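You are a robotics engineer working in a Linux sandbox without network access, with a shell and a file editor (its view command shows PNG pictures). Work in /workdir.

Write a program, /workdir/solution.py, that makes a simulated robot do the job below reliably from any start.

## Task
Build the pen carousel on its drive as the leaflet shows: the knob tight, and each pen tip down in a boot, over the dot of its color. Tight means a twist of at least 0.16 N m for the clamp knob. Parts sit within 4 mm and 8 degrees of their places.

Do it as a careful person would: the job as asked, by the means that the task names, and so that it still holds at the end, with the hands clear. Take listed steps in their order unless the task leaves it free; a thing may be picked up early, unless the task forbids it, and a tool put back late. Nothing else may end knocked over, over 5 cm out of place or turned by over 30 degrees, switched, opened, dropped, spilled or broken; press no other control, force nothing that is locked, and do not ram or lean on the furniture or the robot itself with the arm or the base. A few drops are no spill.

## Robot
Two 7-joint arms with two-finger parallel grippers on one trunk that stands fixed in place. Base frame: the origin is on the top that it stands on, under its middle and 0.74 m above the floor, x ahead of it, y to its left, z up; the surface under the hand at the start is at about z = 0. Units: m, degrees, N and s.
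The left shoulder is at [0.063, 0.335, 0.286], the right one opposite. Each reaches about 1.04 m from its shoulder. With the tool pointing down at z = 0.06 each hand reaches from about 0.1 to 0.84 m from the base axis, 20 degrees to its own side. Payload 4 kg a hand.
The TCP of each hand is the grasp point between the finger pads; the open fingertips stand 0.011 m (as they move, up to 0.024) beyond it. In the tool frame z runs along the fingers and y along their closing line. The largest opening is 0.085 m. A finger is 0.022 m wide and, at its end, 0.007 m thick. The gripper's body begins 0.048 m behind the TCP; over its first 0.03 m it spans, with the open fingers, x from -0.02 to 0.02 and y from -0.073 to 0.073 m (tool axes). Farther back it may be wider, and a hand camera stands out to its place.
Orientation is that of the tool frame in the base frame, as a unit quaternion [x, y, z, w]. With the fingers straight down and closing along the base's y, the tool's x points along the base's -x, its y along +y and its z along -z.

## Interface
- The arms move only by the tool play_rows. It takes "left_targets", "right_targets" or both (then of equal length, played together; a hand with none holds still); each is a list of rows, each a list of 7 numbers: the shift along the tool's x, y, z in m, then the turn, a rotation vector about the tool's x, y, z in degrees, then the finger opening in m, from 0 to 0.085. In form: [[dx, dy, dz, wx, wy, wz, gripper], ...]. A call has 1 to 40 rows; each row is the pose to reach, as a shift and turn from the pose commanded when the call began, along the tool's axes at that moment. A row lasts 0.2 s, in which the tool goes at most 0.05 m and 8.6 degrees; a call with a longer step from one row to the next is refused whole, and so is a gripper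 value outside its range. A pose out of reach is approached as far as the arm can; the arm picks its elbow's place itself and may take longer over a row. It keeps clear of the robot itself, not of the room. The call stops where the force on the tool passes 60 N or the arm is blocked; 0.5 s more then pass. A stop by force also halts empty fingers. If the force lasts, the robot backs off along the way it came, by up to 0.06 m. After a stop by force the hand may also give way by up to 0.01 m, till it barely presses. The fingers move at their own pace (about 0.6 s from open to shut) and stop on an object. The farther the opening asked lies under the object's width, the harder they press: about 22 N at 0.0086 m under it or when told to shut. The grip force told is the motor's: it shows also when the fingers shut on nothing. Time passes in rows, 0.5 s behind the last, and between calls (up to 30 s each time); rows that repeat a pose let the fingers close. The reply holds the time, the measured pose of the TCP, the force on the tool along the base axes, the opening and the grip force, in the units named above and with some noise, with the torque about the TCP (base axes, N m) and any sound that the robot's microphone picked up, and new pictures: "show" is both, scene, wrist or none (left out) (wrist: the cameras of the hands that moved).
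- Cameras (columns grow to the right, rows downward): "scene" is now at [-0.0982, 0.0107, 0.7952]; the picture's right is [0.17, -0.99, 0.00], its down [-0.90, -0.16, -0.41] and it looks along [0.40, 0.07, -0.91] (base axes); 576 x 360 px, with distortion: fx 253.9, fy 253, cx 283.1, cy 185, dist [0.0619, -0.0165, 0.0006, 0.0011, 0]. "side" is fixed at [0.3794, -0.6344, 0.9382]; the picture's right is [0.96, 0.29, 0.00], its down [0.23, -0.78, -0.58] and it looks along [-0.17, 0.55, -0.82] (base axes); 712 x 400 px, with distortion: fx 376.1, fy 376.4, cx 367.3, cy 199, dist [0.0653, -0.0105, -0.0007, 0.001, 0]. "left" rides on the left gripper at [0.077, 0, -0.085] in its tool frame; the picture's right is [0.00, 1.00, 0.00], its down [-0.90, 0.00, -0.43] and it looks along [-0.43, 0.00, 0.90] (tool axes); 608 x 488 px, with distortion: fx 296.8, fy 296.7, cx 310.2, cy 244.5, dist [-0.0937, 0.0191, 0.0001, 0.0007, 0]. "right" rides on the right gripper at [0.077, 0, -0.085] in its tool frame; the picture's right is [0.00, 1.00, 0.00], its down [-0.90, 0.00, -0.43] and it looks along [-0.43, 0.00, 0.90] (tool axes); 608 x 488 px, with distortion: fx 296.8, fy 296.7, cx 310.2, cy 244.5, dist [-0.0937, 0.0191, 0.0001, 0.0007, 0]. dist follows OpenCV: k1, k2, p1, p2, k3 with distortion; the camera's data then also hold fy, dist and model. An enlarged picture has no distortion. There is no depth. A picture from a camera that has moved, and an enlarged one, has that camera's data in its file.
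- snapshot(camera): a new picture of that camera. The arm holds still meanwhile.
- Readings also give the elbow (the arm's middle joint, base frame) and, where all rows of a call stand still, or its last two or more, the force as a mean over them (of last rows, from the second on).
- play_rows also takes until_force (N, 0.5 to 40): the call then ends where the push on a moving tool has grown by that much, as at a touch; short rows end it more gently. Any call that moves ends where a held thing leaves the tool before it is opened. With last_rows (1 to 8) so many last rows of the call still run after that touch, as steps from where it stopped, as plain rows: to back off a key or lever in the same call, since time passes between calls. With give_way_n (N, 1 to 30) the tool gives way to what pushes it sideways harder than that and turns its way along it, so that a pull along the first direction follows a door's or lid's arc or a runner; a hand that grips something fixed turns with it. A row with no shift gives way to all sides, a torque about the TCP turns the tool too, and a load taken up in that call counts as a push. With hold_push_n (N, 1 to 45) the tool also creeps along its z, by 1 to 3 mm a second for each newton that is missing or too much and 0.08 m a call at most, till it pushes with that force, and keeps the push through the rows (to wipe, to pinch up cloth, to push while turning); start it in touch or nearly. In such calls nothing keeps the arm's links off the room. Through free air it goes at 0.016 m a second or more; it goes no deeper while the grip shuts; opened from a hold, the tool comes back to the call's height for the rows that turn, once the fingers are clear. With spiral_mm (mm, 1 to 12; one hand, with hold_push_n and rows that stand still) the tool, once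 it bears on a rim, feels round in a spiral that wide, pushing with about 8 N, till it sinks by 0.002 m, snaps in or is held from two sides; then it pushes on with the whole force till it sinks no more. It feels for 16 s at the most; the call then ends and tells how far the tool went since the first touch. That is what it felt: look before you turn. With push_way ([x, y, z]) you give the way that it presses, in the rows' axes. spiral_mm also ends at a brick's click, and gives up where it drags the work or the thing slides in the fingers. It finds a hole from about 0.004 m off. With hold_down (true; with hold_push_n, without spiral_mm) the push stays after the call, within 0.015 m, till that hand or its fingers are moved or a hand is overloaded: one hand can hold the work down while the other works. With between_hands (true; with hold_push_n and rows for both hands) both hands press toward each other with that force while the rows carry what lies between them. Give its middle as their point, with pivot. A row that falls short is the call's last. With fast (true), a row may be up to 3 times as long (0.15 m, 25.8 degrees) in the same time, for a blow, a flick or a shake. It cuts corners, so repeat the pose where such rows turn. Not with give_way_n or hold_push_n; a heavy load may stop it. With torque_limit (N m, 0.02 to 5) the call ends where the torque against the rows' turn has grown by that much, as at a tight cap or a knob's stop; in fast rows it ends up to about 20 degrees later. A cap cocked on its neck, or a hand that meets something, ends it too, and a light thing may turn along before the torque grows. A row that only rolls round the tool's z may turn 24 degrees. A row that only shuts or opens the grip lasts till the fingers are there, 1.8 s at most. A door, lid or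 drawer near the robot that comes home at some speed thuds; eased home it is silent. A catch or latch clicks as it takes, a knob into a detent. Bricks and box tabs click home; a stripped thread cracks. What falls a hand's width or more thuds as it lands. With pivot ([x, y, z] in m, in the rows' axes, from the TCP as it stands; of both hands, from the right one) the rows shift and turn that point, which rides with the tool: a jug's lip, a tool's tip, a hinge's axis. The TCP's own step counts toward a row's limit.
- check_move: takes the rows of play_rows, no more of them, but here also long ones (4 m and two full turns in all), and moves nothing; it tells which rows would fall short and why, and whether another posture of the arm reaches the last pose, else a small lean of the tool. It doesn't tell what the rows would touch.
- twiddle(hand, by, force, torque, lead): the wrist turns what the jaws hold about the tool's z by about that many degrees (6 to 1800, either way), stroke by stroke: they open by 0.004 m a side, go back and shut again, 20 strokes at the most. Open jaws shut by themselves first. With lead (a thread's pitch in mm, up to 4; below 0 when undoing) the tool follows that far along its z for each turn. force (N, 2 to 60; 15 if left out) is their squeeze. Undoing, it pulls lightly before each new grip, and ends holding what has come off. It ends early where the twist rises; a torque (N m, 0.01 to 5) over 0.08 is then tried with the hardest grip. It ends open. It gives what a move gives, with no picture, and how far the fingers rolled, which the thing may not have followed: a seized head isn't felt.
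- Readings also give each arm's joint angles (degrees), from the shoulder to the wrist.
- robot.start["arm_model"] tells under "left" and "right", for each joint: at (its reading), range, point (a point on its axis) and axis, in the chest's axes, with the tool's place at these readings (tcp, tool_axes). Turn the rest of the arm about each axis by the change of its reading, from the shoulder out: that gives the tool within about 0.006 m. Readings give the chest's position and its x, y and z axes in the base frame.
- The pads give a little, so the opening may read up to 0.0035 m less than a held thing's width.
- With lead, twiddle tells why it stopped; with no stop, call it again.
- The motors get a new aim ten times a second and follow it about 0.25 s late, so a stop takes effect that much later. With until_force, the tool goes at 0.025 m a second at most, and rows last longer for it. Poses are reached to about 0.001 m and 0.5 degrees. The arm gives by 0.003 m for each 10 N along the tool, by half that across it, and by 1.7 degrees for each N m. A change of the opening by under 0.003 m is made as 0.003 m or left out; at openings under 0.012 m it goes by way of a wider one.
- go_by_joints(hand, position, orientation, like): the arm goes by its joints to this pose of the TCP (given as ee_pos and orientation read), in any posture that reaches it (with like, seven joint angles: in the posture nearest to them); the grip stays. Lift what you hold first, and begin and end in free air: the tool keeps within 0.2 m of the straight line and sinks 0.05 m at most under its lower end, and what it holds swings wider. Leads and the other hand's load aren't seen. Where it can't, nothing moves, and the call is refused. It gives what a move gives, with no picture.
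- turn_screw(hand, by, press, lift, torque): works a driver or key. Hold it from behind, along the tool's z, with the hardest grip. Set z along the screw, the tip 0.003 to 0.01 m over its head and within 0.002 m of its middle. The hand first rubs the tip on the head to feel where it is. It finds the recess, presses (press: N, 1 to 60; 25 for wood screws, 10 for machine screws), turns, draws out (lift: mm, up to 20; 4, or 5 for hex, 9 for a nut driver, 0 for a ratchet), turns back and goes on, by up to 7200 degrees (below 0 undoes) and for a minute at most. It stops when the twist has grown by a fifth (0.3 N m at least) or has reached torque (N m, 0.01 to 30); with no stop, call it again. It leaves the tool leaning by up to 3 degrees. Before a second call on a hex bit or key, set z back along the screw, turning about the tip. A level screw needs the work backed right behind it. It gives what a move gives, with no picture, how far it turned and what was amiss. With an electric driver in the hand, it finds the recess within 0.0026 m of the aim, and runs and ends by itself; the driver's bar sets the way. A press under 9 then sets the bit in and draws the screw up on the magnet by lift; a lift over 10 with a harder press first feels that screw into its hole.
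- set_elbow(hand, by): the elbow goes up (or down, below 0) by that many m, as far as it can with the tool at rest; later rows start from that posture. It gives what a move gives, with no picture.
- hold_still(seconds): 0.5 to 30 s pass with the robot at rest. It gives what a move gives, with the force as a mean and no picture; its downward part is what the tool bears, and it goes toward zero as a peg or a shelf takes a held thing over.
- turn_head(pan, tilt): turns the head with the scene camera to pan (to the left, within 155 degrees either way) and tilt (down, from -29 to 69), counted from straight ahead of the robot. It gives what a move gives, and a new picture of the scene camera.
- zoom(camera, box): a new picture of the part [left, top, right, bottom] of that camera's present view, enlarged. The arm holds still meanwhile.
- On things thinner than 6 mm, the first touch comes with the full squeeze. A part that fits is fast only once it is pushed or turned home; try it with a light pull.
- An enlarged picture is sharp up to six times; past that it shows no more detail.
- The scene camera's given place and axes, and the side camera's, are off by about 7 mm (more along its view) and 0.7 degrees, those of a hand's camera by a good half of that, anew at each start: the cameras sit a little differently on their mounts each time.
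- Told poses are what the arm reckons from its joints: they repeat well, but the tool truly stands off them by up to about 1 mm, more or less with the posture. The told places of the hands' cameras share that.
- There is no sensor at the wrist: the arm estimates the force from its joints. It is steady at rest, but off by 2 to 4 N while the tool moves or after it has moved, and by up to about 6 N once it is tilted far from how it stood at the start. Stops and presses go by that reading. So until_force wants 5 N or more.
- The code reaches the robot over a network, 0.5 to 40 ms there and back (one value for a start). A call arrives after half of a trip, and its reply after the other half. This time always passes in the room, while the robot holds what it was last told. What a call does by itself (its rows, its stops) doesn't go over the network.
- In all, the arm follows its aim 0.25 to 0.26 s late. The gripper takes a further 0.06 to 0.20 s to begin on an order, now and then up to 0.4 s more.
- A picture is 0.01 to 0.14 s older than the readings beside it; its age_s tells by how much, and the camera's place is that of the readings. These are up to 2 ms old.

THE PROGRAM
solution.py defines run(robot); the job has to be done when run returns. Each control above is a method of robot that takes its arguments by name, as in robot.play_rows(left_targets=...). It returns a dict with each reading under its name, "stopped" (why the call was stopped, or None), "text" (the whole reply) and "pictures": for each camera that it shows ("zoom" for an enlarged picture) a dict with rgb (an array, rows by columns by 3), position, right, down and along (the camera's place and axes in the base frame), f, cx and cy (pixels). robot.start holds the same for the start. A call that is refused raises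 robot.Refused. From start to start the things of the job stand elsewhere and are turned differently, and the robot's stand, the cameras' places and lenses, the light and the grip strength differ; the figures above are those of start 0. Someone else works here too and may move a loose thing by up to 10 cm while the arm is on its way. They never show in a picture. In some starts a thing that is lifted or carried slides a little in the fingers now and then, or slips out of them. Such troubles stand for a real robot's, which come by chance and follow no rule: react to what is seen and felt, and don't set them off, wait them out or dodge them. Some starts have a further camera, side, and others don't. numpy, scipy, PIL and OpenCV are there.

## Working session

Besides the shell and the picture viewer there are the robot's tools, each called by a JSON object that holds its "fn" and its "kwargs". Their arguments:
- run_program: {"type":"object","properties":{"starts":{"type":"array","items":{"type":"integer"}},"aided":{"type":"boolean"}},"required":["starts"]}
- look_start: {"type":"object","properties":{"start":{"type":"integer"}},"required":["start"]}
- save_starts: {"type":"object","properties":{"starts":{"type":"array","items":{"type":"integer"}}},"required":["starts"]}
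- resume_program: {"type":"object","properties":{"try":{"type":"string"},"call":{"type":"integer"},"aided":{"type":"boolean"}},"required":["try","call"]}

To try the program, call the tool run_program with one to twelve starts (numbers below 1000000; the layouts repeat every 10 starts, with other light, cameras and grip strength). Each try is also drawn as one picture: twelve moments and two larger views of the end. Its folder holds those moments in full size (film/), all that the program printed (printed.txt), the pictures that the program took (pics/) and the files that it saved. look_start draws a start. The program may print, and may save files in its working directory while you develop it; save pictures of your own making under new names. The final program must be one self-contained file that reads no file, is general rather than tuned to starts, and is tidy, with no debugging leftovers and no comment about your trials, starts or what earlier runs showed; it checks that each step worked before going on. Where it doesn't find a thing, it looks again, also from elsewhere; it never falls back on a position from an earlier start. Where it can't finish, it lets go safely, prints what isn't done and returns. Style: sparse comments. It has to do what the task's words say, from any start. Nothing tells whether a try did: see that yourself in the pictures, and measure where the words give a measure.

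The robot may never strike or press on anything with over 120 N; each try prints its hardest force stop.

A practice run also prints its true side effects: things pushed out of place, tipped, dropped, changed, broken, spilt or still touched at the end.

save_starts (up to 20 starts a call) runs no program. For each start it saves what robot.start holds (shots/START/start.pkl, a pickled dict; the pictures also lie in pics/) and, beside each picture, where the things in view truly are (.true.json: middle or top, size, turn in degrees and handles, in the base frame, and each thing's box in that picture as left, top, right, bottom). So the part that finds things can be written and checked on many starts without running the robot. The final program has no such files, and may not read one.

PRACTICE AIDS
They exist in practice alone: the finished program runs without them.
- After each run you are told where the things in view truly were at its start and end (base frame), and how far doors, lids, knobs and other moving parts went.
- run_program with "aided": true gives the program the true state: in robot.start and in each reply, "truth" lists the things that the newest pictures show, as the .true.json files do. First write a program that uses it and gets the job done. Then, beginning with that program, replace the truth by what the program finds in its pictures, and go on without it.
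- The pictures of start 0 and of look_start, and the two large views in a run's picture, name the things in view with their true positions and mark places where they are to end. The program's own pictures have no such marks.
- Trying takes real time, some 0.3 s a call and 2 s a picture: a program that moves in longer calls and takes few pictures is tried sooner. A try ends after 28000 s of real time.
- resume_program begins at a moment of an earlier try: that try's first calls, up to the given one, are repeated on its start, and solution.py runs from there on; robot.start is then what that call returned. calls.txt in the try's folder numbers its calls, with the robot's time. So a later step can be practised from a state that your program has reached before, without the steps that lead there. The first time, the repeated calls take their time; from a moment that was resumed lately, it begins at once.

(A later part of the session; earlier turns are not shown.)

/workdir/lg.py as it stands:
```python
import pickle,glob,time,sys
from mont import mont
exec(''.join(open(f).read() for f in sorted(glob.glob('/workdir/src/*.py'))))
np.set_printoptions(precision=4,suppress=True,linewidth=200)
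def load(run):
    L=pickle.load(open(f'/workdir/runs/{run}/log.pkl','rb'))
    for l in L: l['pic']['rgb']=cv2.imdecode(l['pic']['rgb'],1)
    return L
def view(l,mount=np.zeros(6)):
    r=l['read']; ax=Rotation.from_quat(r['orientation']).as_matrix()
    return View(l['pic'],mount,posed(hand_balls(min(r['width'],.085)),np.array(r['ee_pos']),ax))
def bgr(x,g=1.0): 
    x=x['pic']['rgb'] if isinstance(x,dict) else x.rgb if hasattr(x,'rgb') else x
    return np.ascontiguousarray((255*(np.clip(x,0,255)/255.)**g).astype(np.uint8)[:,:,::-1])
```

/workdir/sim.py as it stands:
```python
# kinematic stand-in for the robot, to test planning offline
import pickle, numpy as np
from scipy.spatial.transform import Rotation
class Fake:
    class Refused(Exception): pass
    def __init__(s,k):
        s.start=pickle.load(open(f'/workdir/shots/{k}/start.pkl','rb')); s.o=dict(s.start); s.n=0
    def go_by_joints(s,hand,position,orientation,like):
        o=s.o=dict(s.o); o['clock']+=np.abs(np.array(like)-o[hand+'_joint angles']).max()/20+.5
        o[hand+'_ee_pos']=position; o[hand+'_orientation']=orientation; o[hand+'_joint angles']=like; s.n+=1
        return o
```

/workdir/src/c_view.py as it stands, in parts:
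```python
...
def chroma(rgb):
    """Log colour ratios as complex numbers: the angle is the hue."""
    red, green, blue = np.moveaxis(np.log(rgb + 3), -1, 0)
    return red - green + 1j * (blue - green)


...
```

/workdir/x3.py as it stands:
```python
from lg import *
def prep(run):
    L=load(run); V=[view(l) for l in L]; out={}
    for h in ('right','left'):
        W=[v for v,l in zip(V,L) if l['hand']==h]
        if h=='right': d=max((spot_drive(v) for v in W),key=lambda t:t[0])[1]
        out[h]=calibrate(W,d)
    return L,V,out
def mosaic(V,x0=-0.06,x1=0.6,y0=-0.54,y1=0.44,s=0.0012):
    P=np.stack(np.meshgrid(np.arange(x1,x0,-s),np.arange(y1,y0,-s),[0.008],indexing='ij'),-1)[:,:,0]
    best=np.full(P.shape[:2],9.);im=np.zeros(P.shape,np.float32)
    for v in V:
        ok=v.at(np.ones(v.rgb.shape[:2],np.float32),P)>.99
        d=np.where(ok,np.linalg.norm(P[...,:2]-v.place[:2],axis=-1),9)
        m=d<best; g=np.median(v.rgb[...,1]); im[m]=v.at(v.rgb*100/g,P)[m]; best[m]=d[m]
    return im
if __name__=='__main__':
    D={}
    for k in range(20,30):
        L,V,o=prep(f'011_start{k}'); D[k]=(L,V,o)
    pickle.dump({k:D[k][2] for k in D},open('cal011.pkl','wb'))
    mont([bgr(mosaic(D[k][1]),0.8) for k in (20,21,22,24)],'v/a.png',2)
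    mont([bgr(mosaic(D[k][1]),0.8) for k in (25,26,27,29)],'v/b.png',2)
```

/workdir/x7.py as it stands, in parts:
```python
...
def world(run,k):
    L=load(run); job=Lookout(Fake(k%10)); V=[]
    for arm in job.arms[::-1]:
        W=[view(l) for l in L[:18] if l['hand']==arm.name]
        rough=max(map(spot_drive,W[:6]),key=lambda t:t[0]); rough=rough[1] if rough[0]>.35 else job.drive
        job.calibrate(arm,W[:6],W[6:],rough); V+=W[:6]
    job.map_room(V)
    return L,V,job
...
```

View /workdir/v/a.png

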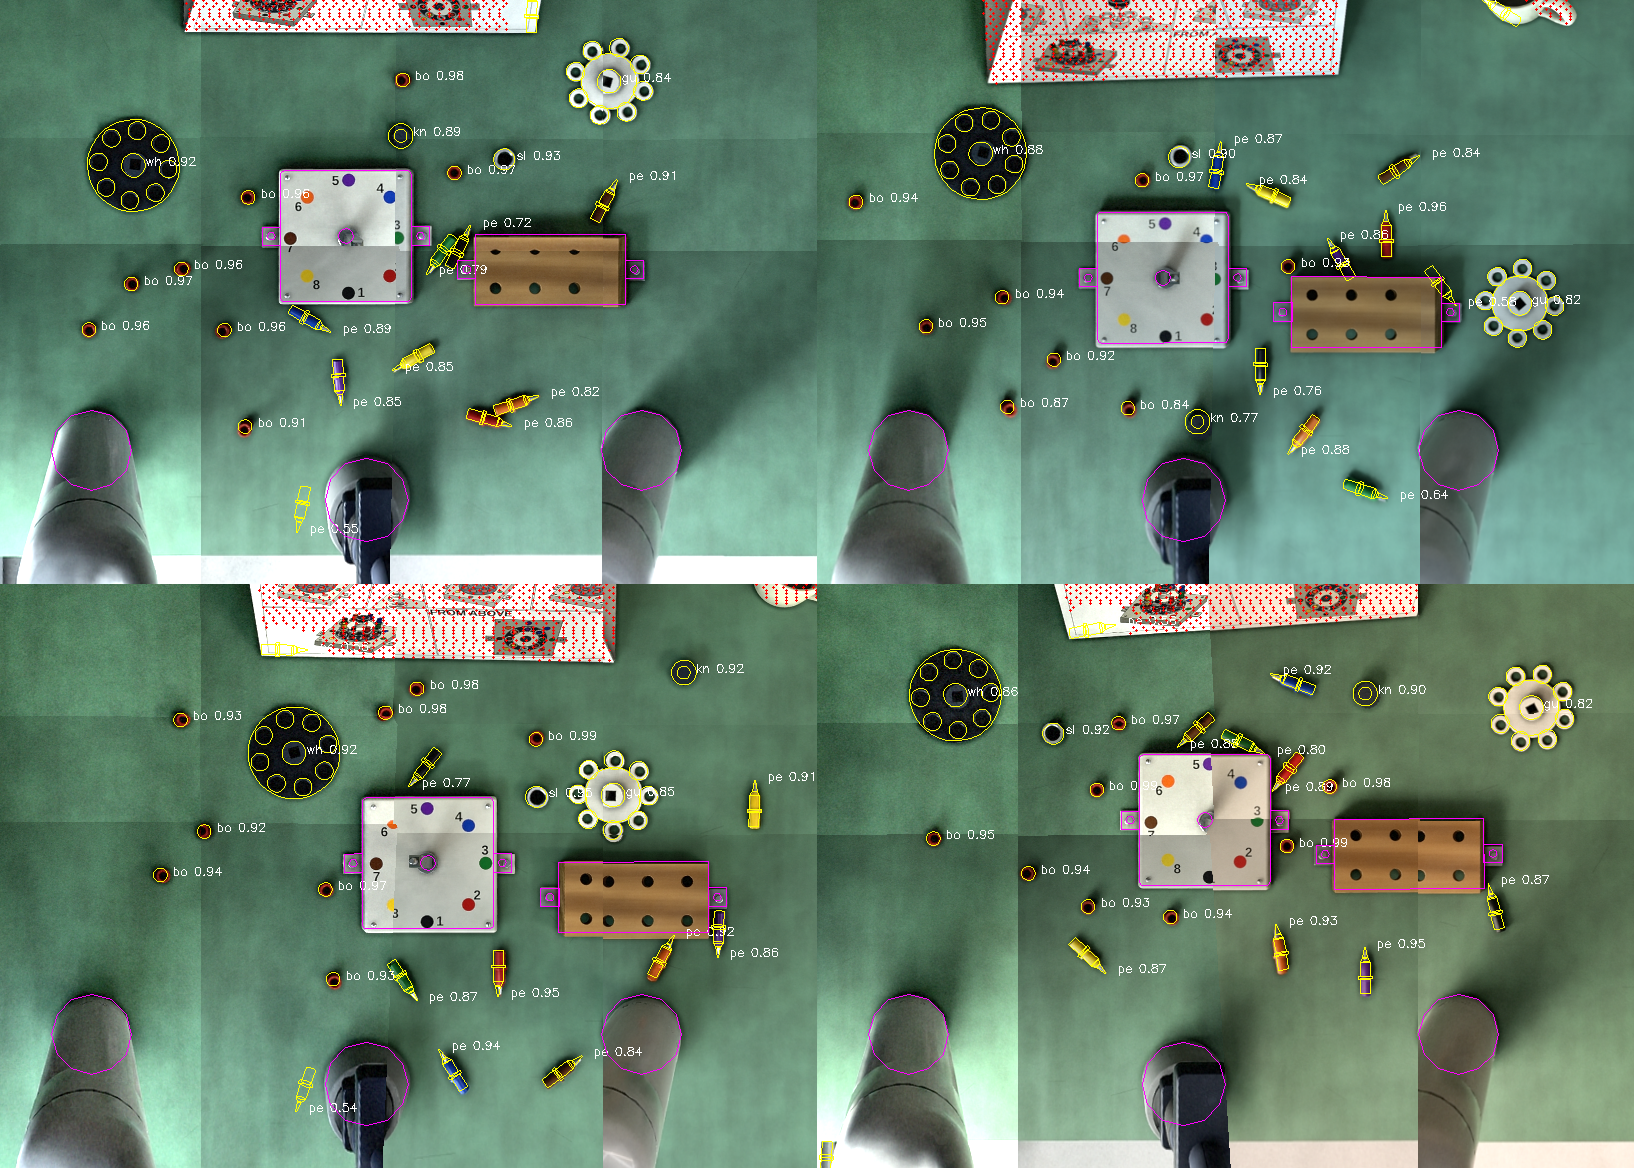

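```bash
cd /workdir && cat > x8.py <<'EOF'
from x7 import *
import io,contextlib
names='purple orange brown yellow black red green blue'.split()
W={}
for k in (30,31,32,35,36,37,39):
    with contextlib.redirect_stdout(io.StringIO()): L,V,job=world(f'012_start{k}',k)
    W[k]=job.room
    f=lambda c:'%4d %.1f %4.1f'%(np.degrees(np.angle(chroma(c*60))),abs(chroma(c*60)),np.log(c.max()))
    if k in(30,31,39):
        for a in job.arms: print('dots',a.name[0],' | '.join(f(d*2.6) for d in sorted(a.palette.dots,key=lambda d:np.angle(chroma(d*150)))))
    P=[p for p in job.room.parts if p.kind=='pen']
    print(k,'   ',' | '.join(f(p.colour) for p in sorted(P[:8],key=lambda p:np.angle(chroma(p.colour*60)))),' || ',' | '.join(f(p.colour) for p in P[8:10]))
EOF
python3 x8.py
```

```text
dots l -150 2.0  0.1 |  -81 1.6  1.2 |  -56 2.0  1.1 |  -37 1.0 -0.3 |   -2 2.0  0.7 |   57 2.2  0.5 |  125 0.2 -1.4 |  132 1.8  0.7
dots r -151 1.9  0.1 |  -82 1.7  1.2 |  -56 2.0  1.1 |  -34 1.0 -0.3 |   -1 2.1  0.8 |   57 2.4  0.5 |  130 0.3 -1.1 |  133 1.9  0.7
30     -149 1.5  0.4 |  -84 1.8  1.0 |  -45 1.3  0.8 |  -38 0.8 -0.3 |   -2 2.2  0.3 |   61 1.4  0.5 |  132 1.7  0.6 |  149 0.1 -2.3  ||   -65 0.1  0.5 |  111 0.2  0.4
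dots l -151 1.8  0.2 |  -82 1.4  1.1 |  -57 1.9  1.1 |  -45 0.8 -0.2 |   -1 1.8  0.8 |   57 2.0  0.5 |  134 0.2 -1.0 |  135 1.7  0.7
dots r -151 1.8  0.2 |  -81 1.4  1.1 |  -57 1.9  1.1 |  -46 0.9 -0.2 |    0 1.8  0.8 |   58 1.8  0.6 |  129 0.2 -0.9 |  136 1.8  0.7
31     -150 1.4 -0.2 |  -83 1.6  1.2 |  -47 1.2  0.7 |  -45 0.8 -0.4 |    0 1.8  0.7 |   60 2.0  0.6 |  124 0.2 -0.2 |  133 1.8  0.6  ||   -71 0.9 -1.3 |  -73 0.1  1.2
32     -148 1.6 -0.2 |  -83 1.5  1.0 |  -54 1.6  0.8 |  -43 0.9 -0.4 |   -3 2.1  0.6 |   58 1.6  0.4 |  110 0.1 -1.4 |  128 1.4  0.4  ||  -104 0.1  1.0
35     -144 2.1 -0.3 |  -83 1.3  1.0 |  -54 1.7  0.9 |  -36 1.1 -0.2 |   -3 2.2  0.5 |   57 1.9  0.3 |  131 1.5  0.5 |  139 0.2 -1.3  ||   -89 0.1  1.1 |  123 0.3  0.3
36     -146 1.8 -0.1 |  -85 1.6  0.8 |  -54 1.5  0.3 |  -47 0.9 -0.4 |   -4 1.7  0.6 |   59 1.5  0.5 |  120 0.1 -1.1 |  133 1.5  0.4  ||   -90 0.1  0.9 |  119 0.2  0.3
37     -149 1.8  0.1 |  -82 2.0  1.1 |  -48 1.5  0.9 |  -43 1.0 -0.9 |    1 1.7  0.7 |   58 1.5  0.3 |  120 1.2  0.6 |  133 0.1 -1.9  ||    91 0.0  1.4 |  115 0.3  0.3
dots l -147 1.7  0.3 |  -83 1.3  1.1 |  -56 1.8  1.1 |  -43 0.8 -0.1 |   -3 1.7  0.8 |   57 1.8  0.5 |  123 0.1 -1.0 |  132 1.6  0.7
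dots r -145 1.5  0.3 |  -83 1.2  1.1 |  -57 1.9  1.1 |  -40 0.8 -0.1 |   -3 1.6  0.8 |   57 1.8  0.5 |  123 0.0 -0.6 |  130 1.6  0.7
39     -139 1.8 -0.2 |  -85 1.4  1.0 |  -50 1.1 -0.0 |  -44 0.9  0.9 |   -6 2.0  0.8 |   59 1.3  0.3 |  103 0.0 -0.6 |  131 1.5  0.8  ||   139 0.1 -0.5 |  123 0.0  1.5
```

```bash
cd /workdir && wc -l src/*.py && cat src/a_geom.py src/b_room.py
```

```text
  109 src/a_geom.py
   80 src/b_room.py
  170 src/c_view.py
  285 src/d_parts.py
  164 src/e_arm.py
  122 src/f_survey.py
  930 total
import math

import cv2
import numpy as np
from scipy import ndimage
from scipy.optimize import least_squares, linear_sum_assignment
from scipy.sparse.csgraph import dijkstra
from scipy.spatial.transform import Rotation

UP = np.array([0.0, 0.0, 1.0])


def rot(axis, degrees):
    """Rotation matrices about one axis; degrees may be an array."""
    a = np.radians(np.asarray(degrees, float))
    i = "xyz".index(axis)
    j, k = (i + 1) % 3, (i + 2) % 3
    m = np.zeros(a.shape + (3, 3))
    m[..., i, i] = 1
    m[..., j, j] = m[..., k, k] = np.cos(a)
    m[..., k, j] = np.sin(a)
    m[..., j, k] = -np.sin(a)
    return m


def tool_axes(azimuth, tilt=0.0, roll=0.0):
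    """Fingers down, camera side toward azimuth; a tilt below 0 swings the fingertips that way."""
    return rot("z", azimuth) @ rot("x", roll) @ rot("y", tilt) @ np.diag([1.0, -1.0, -1.0])


def heading(degrees):
    a = np.radians(np.asarray(degrees, float))
    return np.stack([np.cos(a), np.sin(a), np.zeros_like(a)], -1)


def bearing(v):
    return np.degrees(np.arctan2(v[..., 1], v[..., 0]))


def wrap(degrees, period=360.0):
    return (degrees + period / 2) % period - period / 2


def unit(v):
    return v / np.maximum(np.linalg.norm(v, axis=-1, keepdims=True), 1e-12)


def at_height(p, z):
    return np.array([p[0], p[1], z], float)


def apart(a, b):
    return float(np.hypot(a[0] - b[0], a[1] - b[1]))


class Kinematics:
    """The arm as a ball joint, an elbow and a ball joint."""

    def __init__(self, model, chest):
        points, axes = np.array(model["point"]), np.array(model["axis"])
        tcp, frame = np.array(model["tcp"]), np.array(model["tool_axes"]).T
        for j, angle in enumerate(model["at"]):
            back = Rotation.from_rotvec(-axes[j] * angle, degrees=True).as_matrix()
            points[j + 1:] = (points[j + 1:] - points[j]) @ back.T + points[j]
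            axes[j + 1:] = axes[j + 1:] @ back.T
            tcp, frame = back @ (tcp - points[j]) + points[j], back @ frame
        self.sign = np.sign(axes.sum(1))
        self.shoulder = np.array([points[0, 0], points[0, 1], points[1, 2]]) + chest
        self.length = np.diff([points[1, 2], points[3, 2], points[5, 2], tcp[2]])
        self.frame = np.round(frame)
        self.range = np.array(model["range"])

    def forward(self, q):
        """Elbow, wrist, TCP and tool axes."""
        a = q * self.sign
        m = rot("z", a[..., 0]) @ rot("y", a[..., 1]) @ rot("z", a[..., 2])
        elbow = self.shoulder + m[..., 2] * self.length[0]
        m = m @ rot("y", a[..., 3])
        wrist = elbow + m[..., 2] * self.length[1]
        m = m @ rot("z", a[..., 4]) @ rot("y", a[..., 5]) @ rot("z", a[..., 6])
        return elbow, wrist, wrist + m[..., 2] * self.length[2], m @ self.frame

    def inverse(self, p, axes, swivel):
        """Joint angles with the elbow that far from its highest place, and their room to the limits."""
        upper, fore, hand = self.length
        reach = p - hand * axes[..., 2] - self.shoulder
        far = np.linalg.norm(reach, axis=-1, keepdims=True)
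        way = reach / far
        along = (upper ** 2 - fore ** 2 + far ** 2) / (2 * far)
        out = np.sqrt(np.maximum(upper ** 2 - along ** 2, 1e-8))
        top = unit(UP - way * way[..., 2:])
        s = np.radians(np.asarray(swivel, float))[..., None]
        elbow = along * way + out * (np.cos(s) * top + np.sin(s) * np.cross(way, top))
        z, lower = unit(elbow), unit(reach - elbow)
        y = unit(np.cross(z, lower))
        m = np.stack([np.cross(y, z), y, z], -1)
        bend = np.degrees(np.arccos(np.clip((z * lower).sum(-1), -1, 1))) * (along < upper)[..., 0]
        rest = np.swapaxes(m @ rot("y", bend), -1, -2) @ axes @ self.frame.T
        a1, a2, a3 = self.ball(m, 2)
        a5, a6, a7 = self.ball(rest, 0)
        q = np.stack([a1, a2, a3, bend, a5, a6, a7], -1) * self.sign
        return q, np.minimum(q - self.range[:, 0], self.range[:, 1] - q)

    @staticmethod
    def ball(m, least):
        """The z-y-z angles of m, on the branch with the angle of that index within 90 degrees."""
        a = np.degrees([np.arctan2(m[..., 1, 2], m[..., 0, 2]), np.arccos(np.clip(m[..., 2, 2], -1, 1)),
                        np.arctan2(m[..., 2, 1], -m[..., 2, 0])])
        return np.where(np.abs(a[least]) > 90, [wrap(a[0] + 180), -a[1], wrap(a[2] + 180)], a)


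LENS = np.array([0.077, 0.0, -0.085])
LENS_AXES = np.array([[0, 1, 0], [-0.903, 0, -0.43], [-0.43, 0, 0.903]])
CELL = 0.004
GRID = np.stack(np.meshgrid(np.arange(-0.2, 0.9, CELL), np.arange(-0.8, 0.8, CELL), [0.0], indexing="ij"), -1)[:, :, 0]


def fingertip(opening):
    """How far the fingertips stand beyond the TCP."""
    return math.sqrt(0.057 ** 2 - (opening / 2 - 0.0055) ** 2) - 0.0323


def hand_balls(opening):
    """Balls (x, y, z, radius) in the tool frame that make up the gripper and its camera."""
    tip, y = fingertip(opening), opening / 2
    side = [(x, y + 0.0035, tip - z, 0.0035) for x in (-0.008, 0, 0.008) for z in (0.003, 0.009, 0.016, 0.024, 0.033)]
    side += [(x, y + 0.0085, tip - z, 0.005) for x in (-0.0065, 0, 0.0065) for z in (0.0115, 0.02, 0.03)]
    side += [(0, y + out, -0.031, 0.015) for out in (0.008, 0.022)]
    side += [(0, out, z, 0.023) for out in (0.018, 0.05) for z in (-0.062, -0.08)]
    body = [(0, 0, -z, 0.05) for z in (0.125, 0.165, 0.21, 0.26)]
    body += [(-0.036, 0, -0.103, 0.026), (0.055, 0, -0.11, 0.026), (0.083, 0, -0.1, 0.028)]
    return np.vstack([side, np.array(side) * [1, -1, 1, 1], body])


def posed(balls, p, axes):
    centres = p[..., None, :] + balls[:, :3] @ np.swapaxes(axes, -1, -2)
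    return np.concatenate([centres, np.broadcast_to(balls[:, 3:], centres.shape[:-1] + (1,))], -1)


def block(centre, top, radius=0.0, half=(0.0, 0.0), yaw=0.0):
    """An upright prism on a rectangle that is grown by radius."""
    return centre[0], centre[1], yaw, half[0], half[1], radius, top


def outside(prism, points):
    """Horizontal distance of points from a block, below 0 within its rounding."""
    x, y, yaw, length, width, radius, _ = prism
    c, s = math.cos(math.radians(yaw)), math.sin(math.radians(yaw))
    dx, dy = points[..., 0] - x, points[..., 1] - y
    return np.hypot(np.maximum(np.abs(c * dx + s * dy) - length, 0),
                    np.maximum(np.abs(c * dy - s * dx) - width, 0)) - radius


def rim(prism, z):
    x, y, yaw, length, width, radius, _ = prism
    corners = np.array([[i * length, j * width, 0] for i in (-1, 1) for j in (-1, 1)])
    return [x, y, z] + (corners[:, None] + radius * heading(np.arange(0, 360, 30))).reshape(-1, 3) @ rot("z", yaw).T


class Room:
    """What stands where: the robot's own posts, the fixtures, the parts, and all ground not seen to be free."""

    def __init__(self):
        self.posts, self.fixtures, self.parts = [], [], []
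        self.wall = 0.5
        self.to_unknown = np.zeros(GRID.shape[:2])
        self.unknown_top = 0.2

    def blocks(self, skip=None):
        return self.fixtures + [b for part in self.parts if part is not skip for b in part.blocks()]

    def free_radius(self, points):
        cells = (points[..., :2] - GRID[0, 0, :2]) / CELL
        return ndimage.map_coordinates(self.to_unknown, cells.reshape(-1, 2).T, order=1).reshape(cells.shape[:-1])

    def gaps(self, balls, skip=None):
        """Distance of each ball from the nearest thing, up to 0.05."""
        flat = balls.reshape(-1, 4)
        z, radius = flat[:, 2], flat[:, 3]
        gap = np.hypot(self.free_radius(flat), np.maximum(z - self.unknown_top, 0))
        gap = np.minimum(gap, np.minimum(self.wall - flat[:, 1], radius + 0.05))
        for prisms in (self.posts, self.blocks(skip)):
            low = np.flatnonzero(z - radius < max([b[6] for b in prisms], default=0) + 0.05)
            near, least = flat[low], gap[low]
            for prism in prisms:
                across, over = outside(prism, near), near[:, 2] - prism[6]
                least = np.minimum(least, np.hypot(np.maximum(across, 0), np.maximum(over, 0)))
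            gap[low] = least
        return (gap - radius).reshape(balls.shape[:-1])
```

```bash
cd /workdir && cat src/c_view.py
```

```text
DRIVE_TOP, DOT_RING, DOT_RADIUS = 0.0263, 0.067, 0.0075


def patch(centre, half, step):
    """Points of a level square, indexed by x and y."""
    line = np.arange(-round(half / step), round(half / step) + 1) * step
    return np.stack(np.meshgrid(line, line, [0.0], indexing="ij"), -1)[:, :, 0] + centre


def sample(image, pixels, border=0):
    flat = np.asarray(pixels, np.float32).reshape(-1, pixels.shape[-2], 2)
    values = cv2.remap(image, flat, None, cv2.INTER_LINEAR, borderValue=(border,) * 4)
    return values.reshape(pixels.shape[:-1] + image.shape[2:])


class View:
    """An enlarged picture of a hand camera; mount corrects the told place of the camera."""

    def __init__(self, picture, mount, hand):
        self.rgb = np.asarray(picture["rgb"], np.float32)
        told = np.array([picture[key] for key in ("right", "down", "along")]).T
        self.told = np.array(picture["position"]), Rotation.from_matrix(told).as_matrix()
        self.focal, self.middle = picture["f"], np.array([picture["cx"], picture["cy"]])
        self.hand = hand
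        self.soft = cv2.GaussianBlur(np.sqrt(self.rgb + 6), (0, 0), 1.0)
        self.grain = max(float(np.median(np.linalg.norm(self.soft[2:] - self.soft[:-2], axis=-1))), 0.04)
        self.correct(mount)

    def correct(self, mount):
        place, axes = self.told
        self.place, self.axes = place + axes @ mount[:3], axes @ Rotation.from_rotvec(mount[3:]).as_matrix()

    def depth(self, points):
        return np.maximum((points - self.place) @ self.axes[:, 2], 1e-3)

    def pixel(self, points):
        return (points - self.place) @ self.axes[:, :2] * (self.focal / self.depth(points))[..., None] + self.middle

    def ground(self, pixels, z):
        rays = (np.asarray(pixels) - self.middle) / self.focal @ self.axes[:, :2].T + self.axes[:, 2]
        return self.place + rays * ((z - self.place[2]) / np.minimum(rays[..., 2:], -0.05))

    def at(self, image, points):
        return sample(image, self.pixel(points))

    def outline(self, points):
        return cv2.convexHull(np.clip(self.pixel(points), -1e4, 1e4).astype(np.float32))[:, 0]

    def unhidden(self, solids):
        """1 where neither the hand nor one of these convex sets of points shows."""
        seen = np.ones(self.rgb.shape[:2], np.uint8)
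        for points in solids:
            cv2.fillConvexPoly(seen, np.round(self.outline(points)).astype(np.int32), 0)
        balls = self.hand[self.depth(self.hand[:, :3]) > 0.08]
        for pixel, radius in zip(self.pixel(balls[:, :3]), (balls[:, 3] + 0.0015) / self.depth(balls[:, :3])):
            cv2.circle(seen, tuple(np.round(pixel).astype(int).tolist()), int(radius * self.focal), 0, -1)
        return seen.astype(np.float32)


def dot_places(drive):
    """The dots of a drive at (x, y, z, yaw)."""
    return drive[:3] + DOT_RING * heading(drive[3] + 45 * np.arange(8))


def spot_drive(view):
    """The likeliest ring of eight dots on a white plate, and how clear it is."""
    step = 0.0015
    points = patch(view.ground(np.array(view.rgb.shape[1::-1]) / 2, DRIVE_TOP), min(0.24, 110 / view.focal), step)
    pale = view.at(view.rgb.min(2), points)
    radius = np.linalg.norm(patch(0, 0.012, step), axis=-1)
    core, rim = [cv2.filter2D(pale, -1, (k / k.sum()).astype(np.float32))
                 for k in (radius < 0.0055, (radius > 0.0085) & (radius < 0.0115))]
    dot = np.clip((rim - core) / (rim + 20), 0, 0.5)
    best = (0.0, None)
    for yaw in np.arange(-22.5, 22.5, 2.5):
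        shifts = np.round(DOT_RING / step * heading(yaw + 45 * np.arange(8))[:, :2]).astype(int)
        score = np.sort([np.roll(dot, tuple(-s), (0, 1)) for s in shifts], 0)[:3].mean(0)
        cell = np.unravel_index(score.argmax(), score.shape)
        if score[cell] > best[0]:
            best = float(score[cell]), np.append(points[cell], yaw)
    return best


def find_dots(view, drive):
    """Number, pixel, colour and the plate's colour for each dot that shows whole."""
    found = []
    for k, place in enumerate(dot_places(drive)):
        points = patch(place, 0.016, 0.00025)
        rgb = view.at(view.rgb, points)
        pale = cv2.GaussianBlur(rgb.min(2), (0, 0), 1.5)
        white, dark = np.percentile(pale, 70), np.median(pale[52:77, 52:77])
        labels = ndimage.label(pale < (white + dark) / 2)[0]
        inside = labels == labels[64, 64]
        if not labels[64, 64] or dark > 0.75 * white:
            continue
        middle = points[inside].mean(0)
        radius = np.linalg.norm(points - middle, axis=-1)
        size = math.sqrt(inside.sum() / math.pi) * 0.00025
        if abs(size - DOT_RADIUS) < 0.0007 and radius[inside].max() < size + 0.0007:
            plate = np.median(rgb[(radius > 0.009) & (radius < 0.011)], 0)
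            found.append((k, view.pixel(middle), np.median(rgb[radius < 0.005], 0), plate))
    return found


def calibrate(views, drive):
    """Fits the drive's pose and the camera's mount to the dots in several views; also gives these and the error."""
    def pose(x):
        return np.array([x[0], x[1], DRIVE_TOP, x[2]])

    def errors(x):
        misses = [x[3:] / 0.08]
        for view, found in dots:
            view.correct(x[3:])
            places = dot_places(pose(x))[[dot[0] for dot in found]]
            off = view.pixel(places) - [dot[1] for dot in found]
            misses.append((off * view.depth(places)[:, None] / view.focal).ravel() * 1000)
        return np.concatenate(misses)

    x = np.r_[drive[[0, 1, 3]], np.zeros(6)]
    guesses = [np.append(spot[:3], x[2] + wrap(spot[3] - x[2], 45)) if score > 0.25 else drive
               for score, spot in map(spot_drive, views)]
    for _ in range(2):
        dots = [(view, found) for view, found in zip(views, map(find_dots, views, guesses)) if len(found) >= 4]
        fit = least_squares(errors, x, x_scale=[1, 1, 500] + [1] * 6, loss="soft_l1", f_scale=0.5)
        x, guesses = fit.x, [pose(fit.x)] * len(views)
        for view in views:
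            view.correct(x[3:])
    return pose(x), x[3:], [dot for _, found in dots for dot in found], float(np.sqrt(np.mean(fit.fun ** 2)))


def chroma(rgb):
    """Log colour ratios as complex numbers: the angle is the hue."""
    red, green, blue = np.moveaxis(np.log(rgb + 3), -1, 0)
    return red - green + 1j * (blue - green)


def ramp(value, start, end):
    return np.clip((value - start) / (end - start), 0, 1).astype(np.float32)


class Palette:
    """How one camera shows the drive's plate, its dots and the mat."""

    def __init__(self, survey, dots):
        plate = np.median([dot[3] / dot[3].mean() for dot in dots if dot[3].max() < 250] or [np.ones(3)], 0)
        self.balance = (1 / plate).astype(np.float32)
        pixels = chroma(np.array([view.rgb[::8, ::8] for view in survey]) * self.balance)
        self.mat = complex(np.median(pixels.real), np.median(pixels.imag))
        self.dots = np.array([np.median([dot[2] / dot[3] for dot in dots if dot[0] == k], 0) for k in range(8)])

    def read(self, view):
        """Adds to a view how far each pixel is mat, its colour relative to the mat's brightness, and its tint."""
        rgb = cv2.GaussianBlur(view.rgb, (0, 0), max(0.8, view.focal / 900)) * self.balance
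        tone = chroma(rgb)
        along = tone / self.mat
        plain = (np.abs(along.real - 1) < 0.6) & (np.abs(along.imag) < 0.3)
        small = cv2.resize(np.dstack([plain, plain * along.real, plain * rgb.mean(2)]).astype(np.float32), (38, 30),
                           interpolation=cv2.INTER_AREA)
        small = cv2.GaussianBlur(small, (0, 0), view.focal / 300) + 0.02 * small.mean((0, 1)) + [1e-5, 1e-5, 8e-4]
        local = cv2.resize(small[..., 1:] / small[..., :1], rgb.shape[1::-1])
        level = along.real / local[..., 0]
        view.mat = ramp(level, 0.3, 0.65) * ramp(level, 2.0, 1.55) * ramp(np.abs(along.imag), 0.7, 0.35)
        view.relative = (rgb / local[..., 1:]).astype(np.float32)
        vivid, light = ramp(np.abs(tone + 0.05 - 0.13j), 0.33, 0.6), ramp(view.relative.mean(2), 0.85, 1.35)
        hue = np.angle(tone)
        tint = np.dstack([vivid * np.cos(hue), vivid * np.sin(hue), (1 - vivid) * (1 - light), (1 - vivid) * light])
        view.wood = ramp(np.cos(hue + 0.85), 0.7, 0.85) * ramp(np.abs(tone), 0.15, 0.25)
        view.tint = (unit(tint) * (1 - view.mat)[..., None]).astype(np.float32)
```

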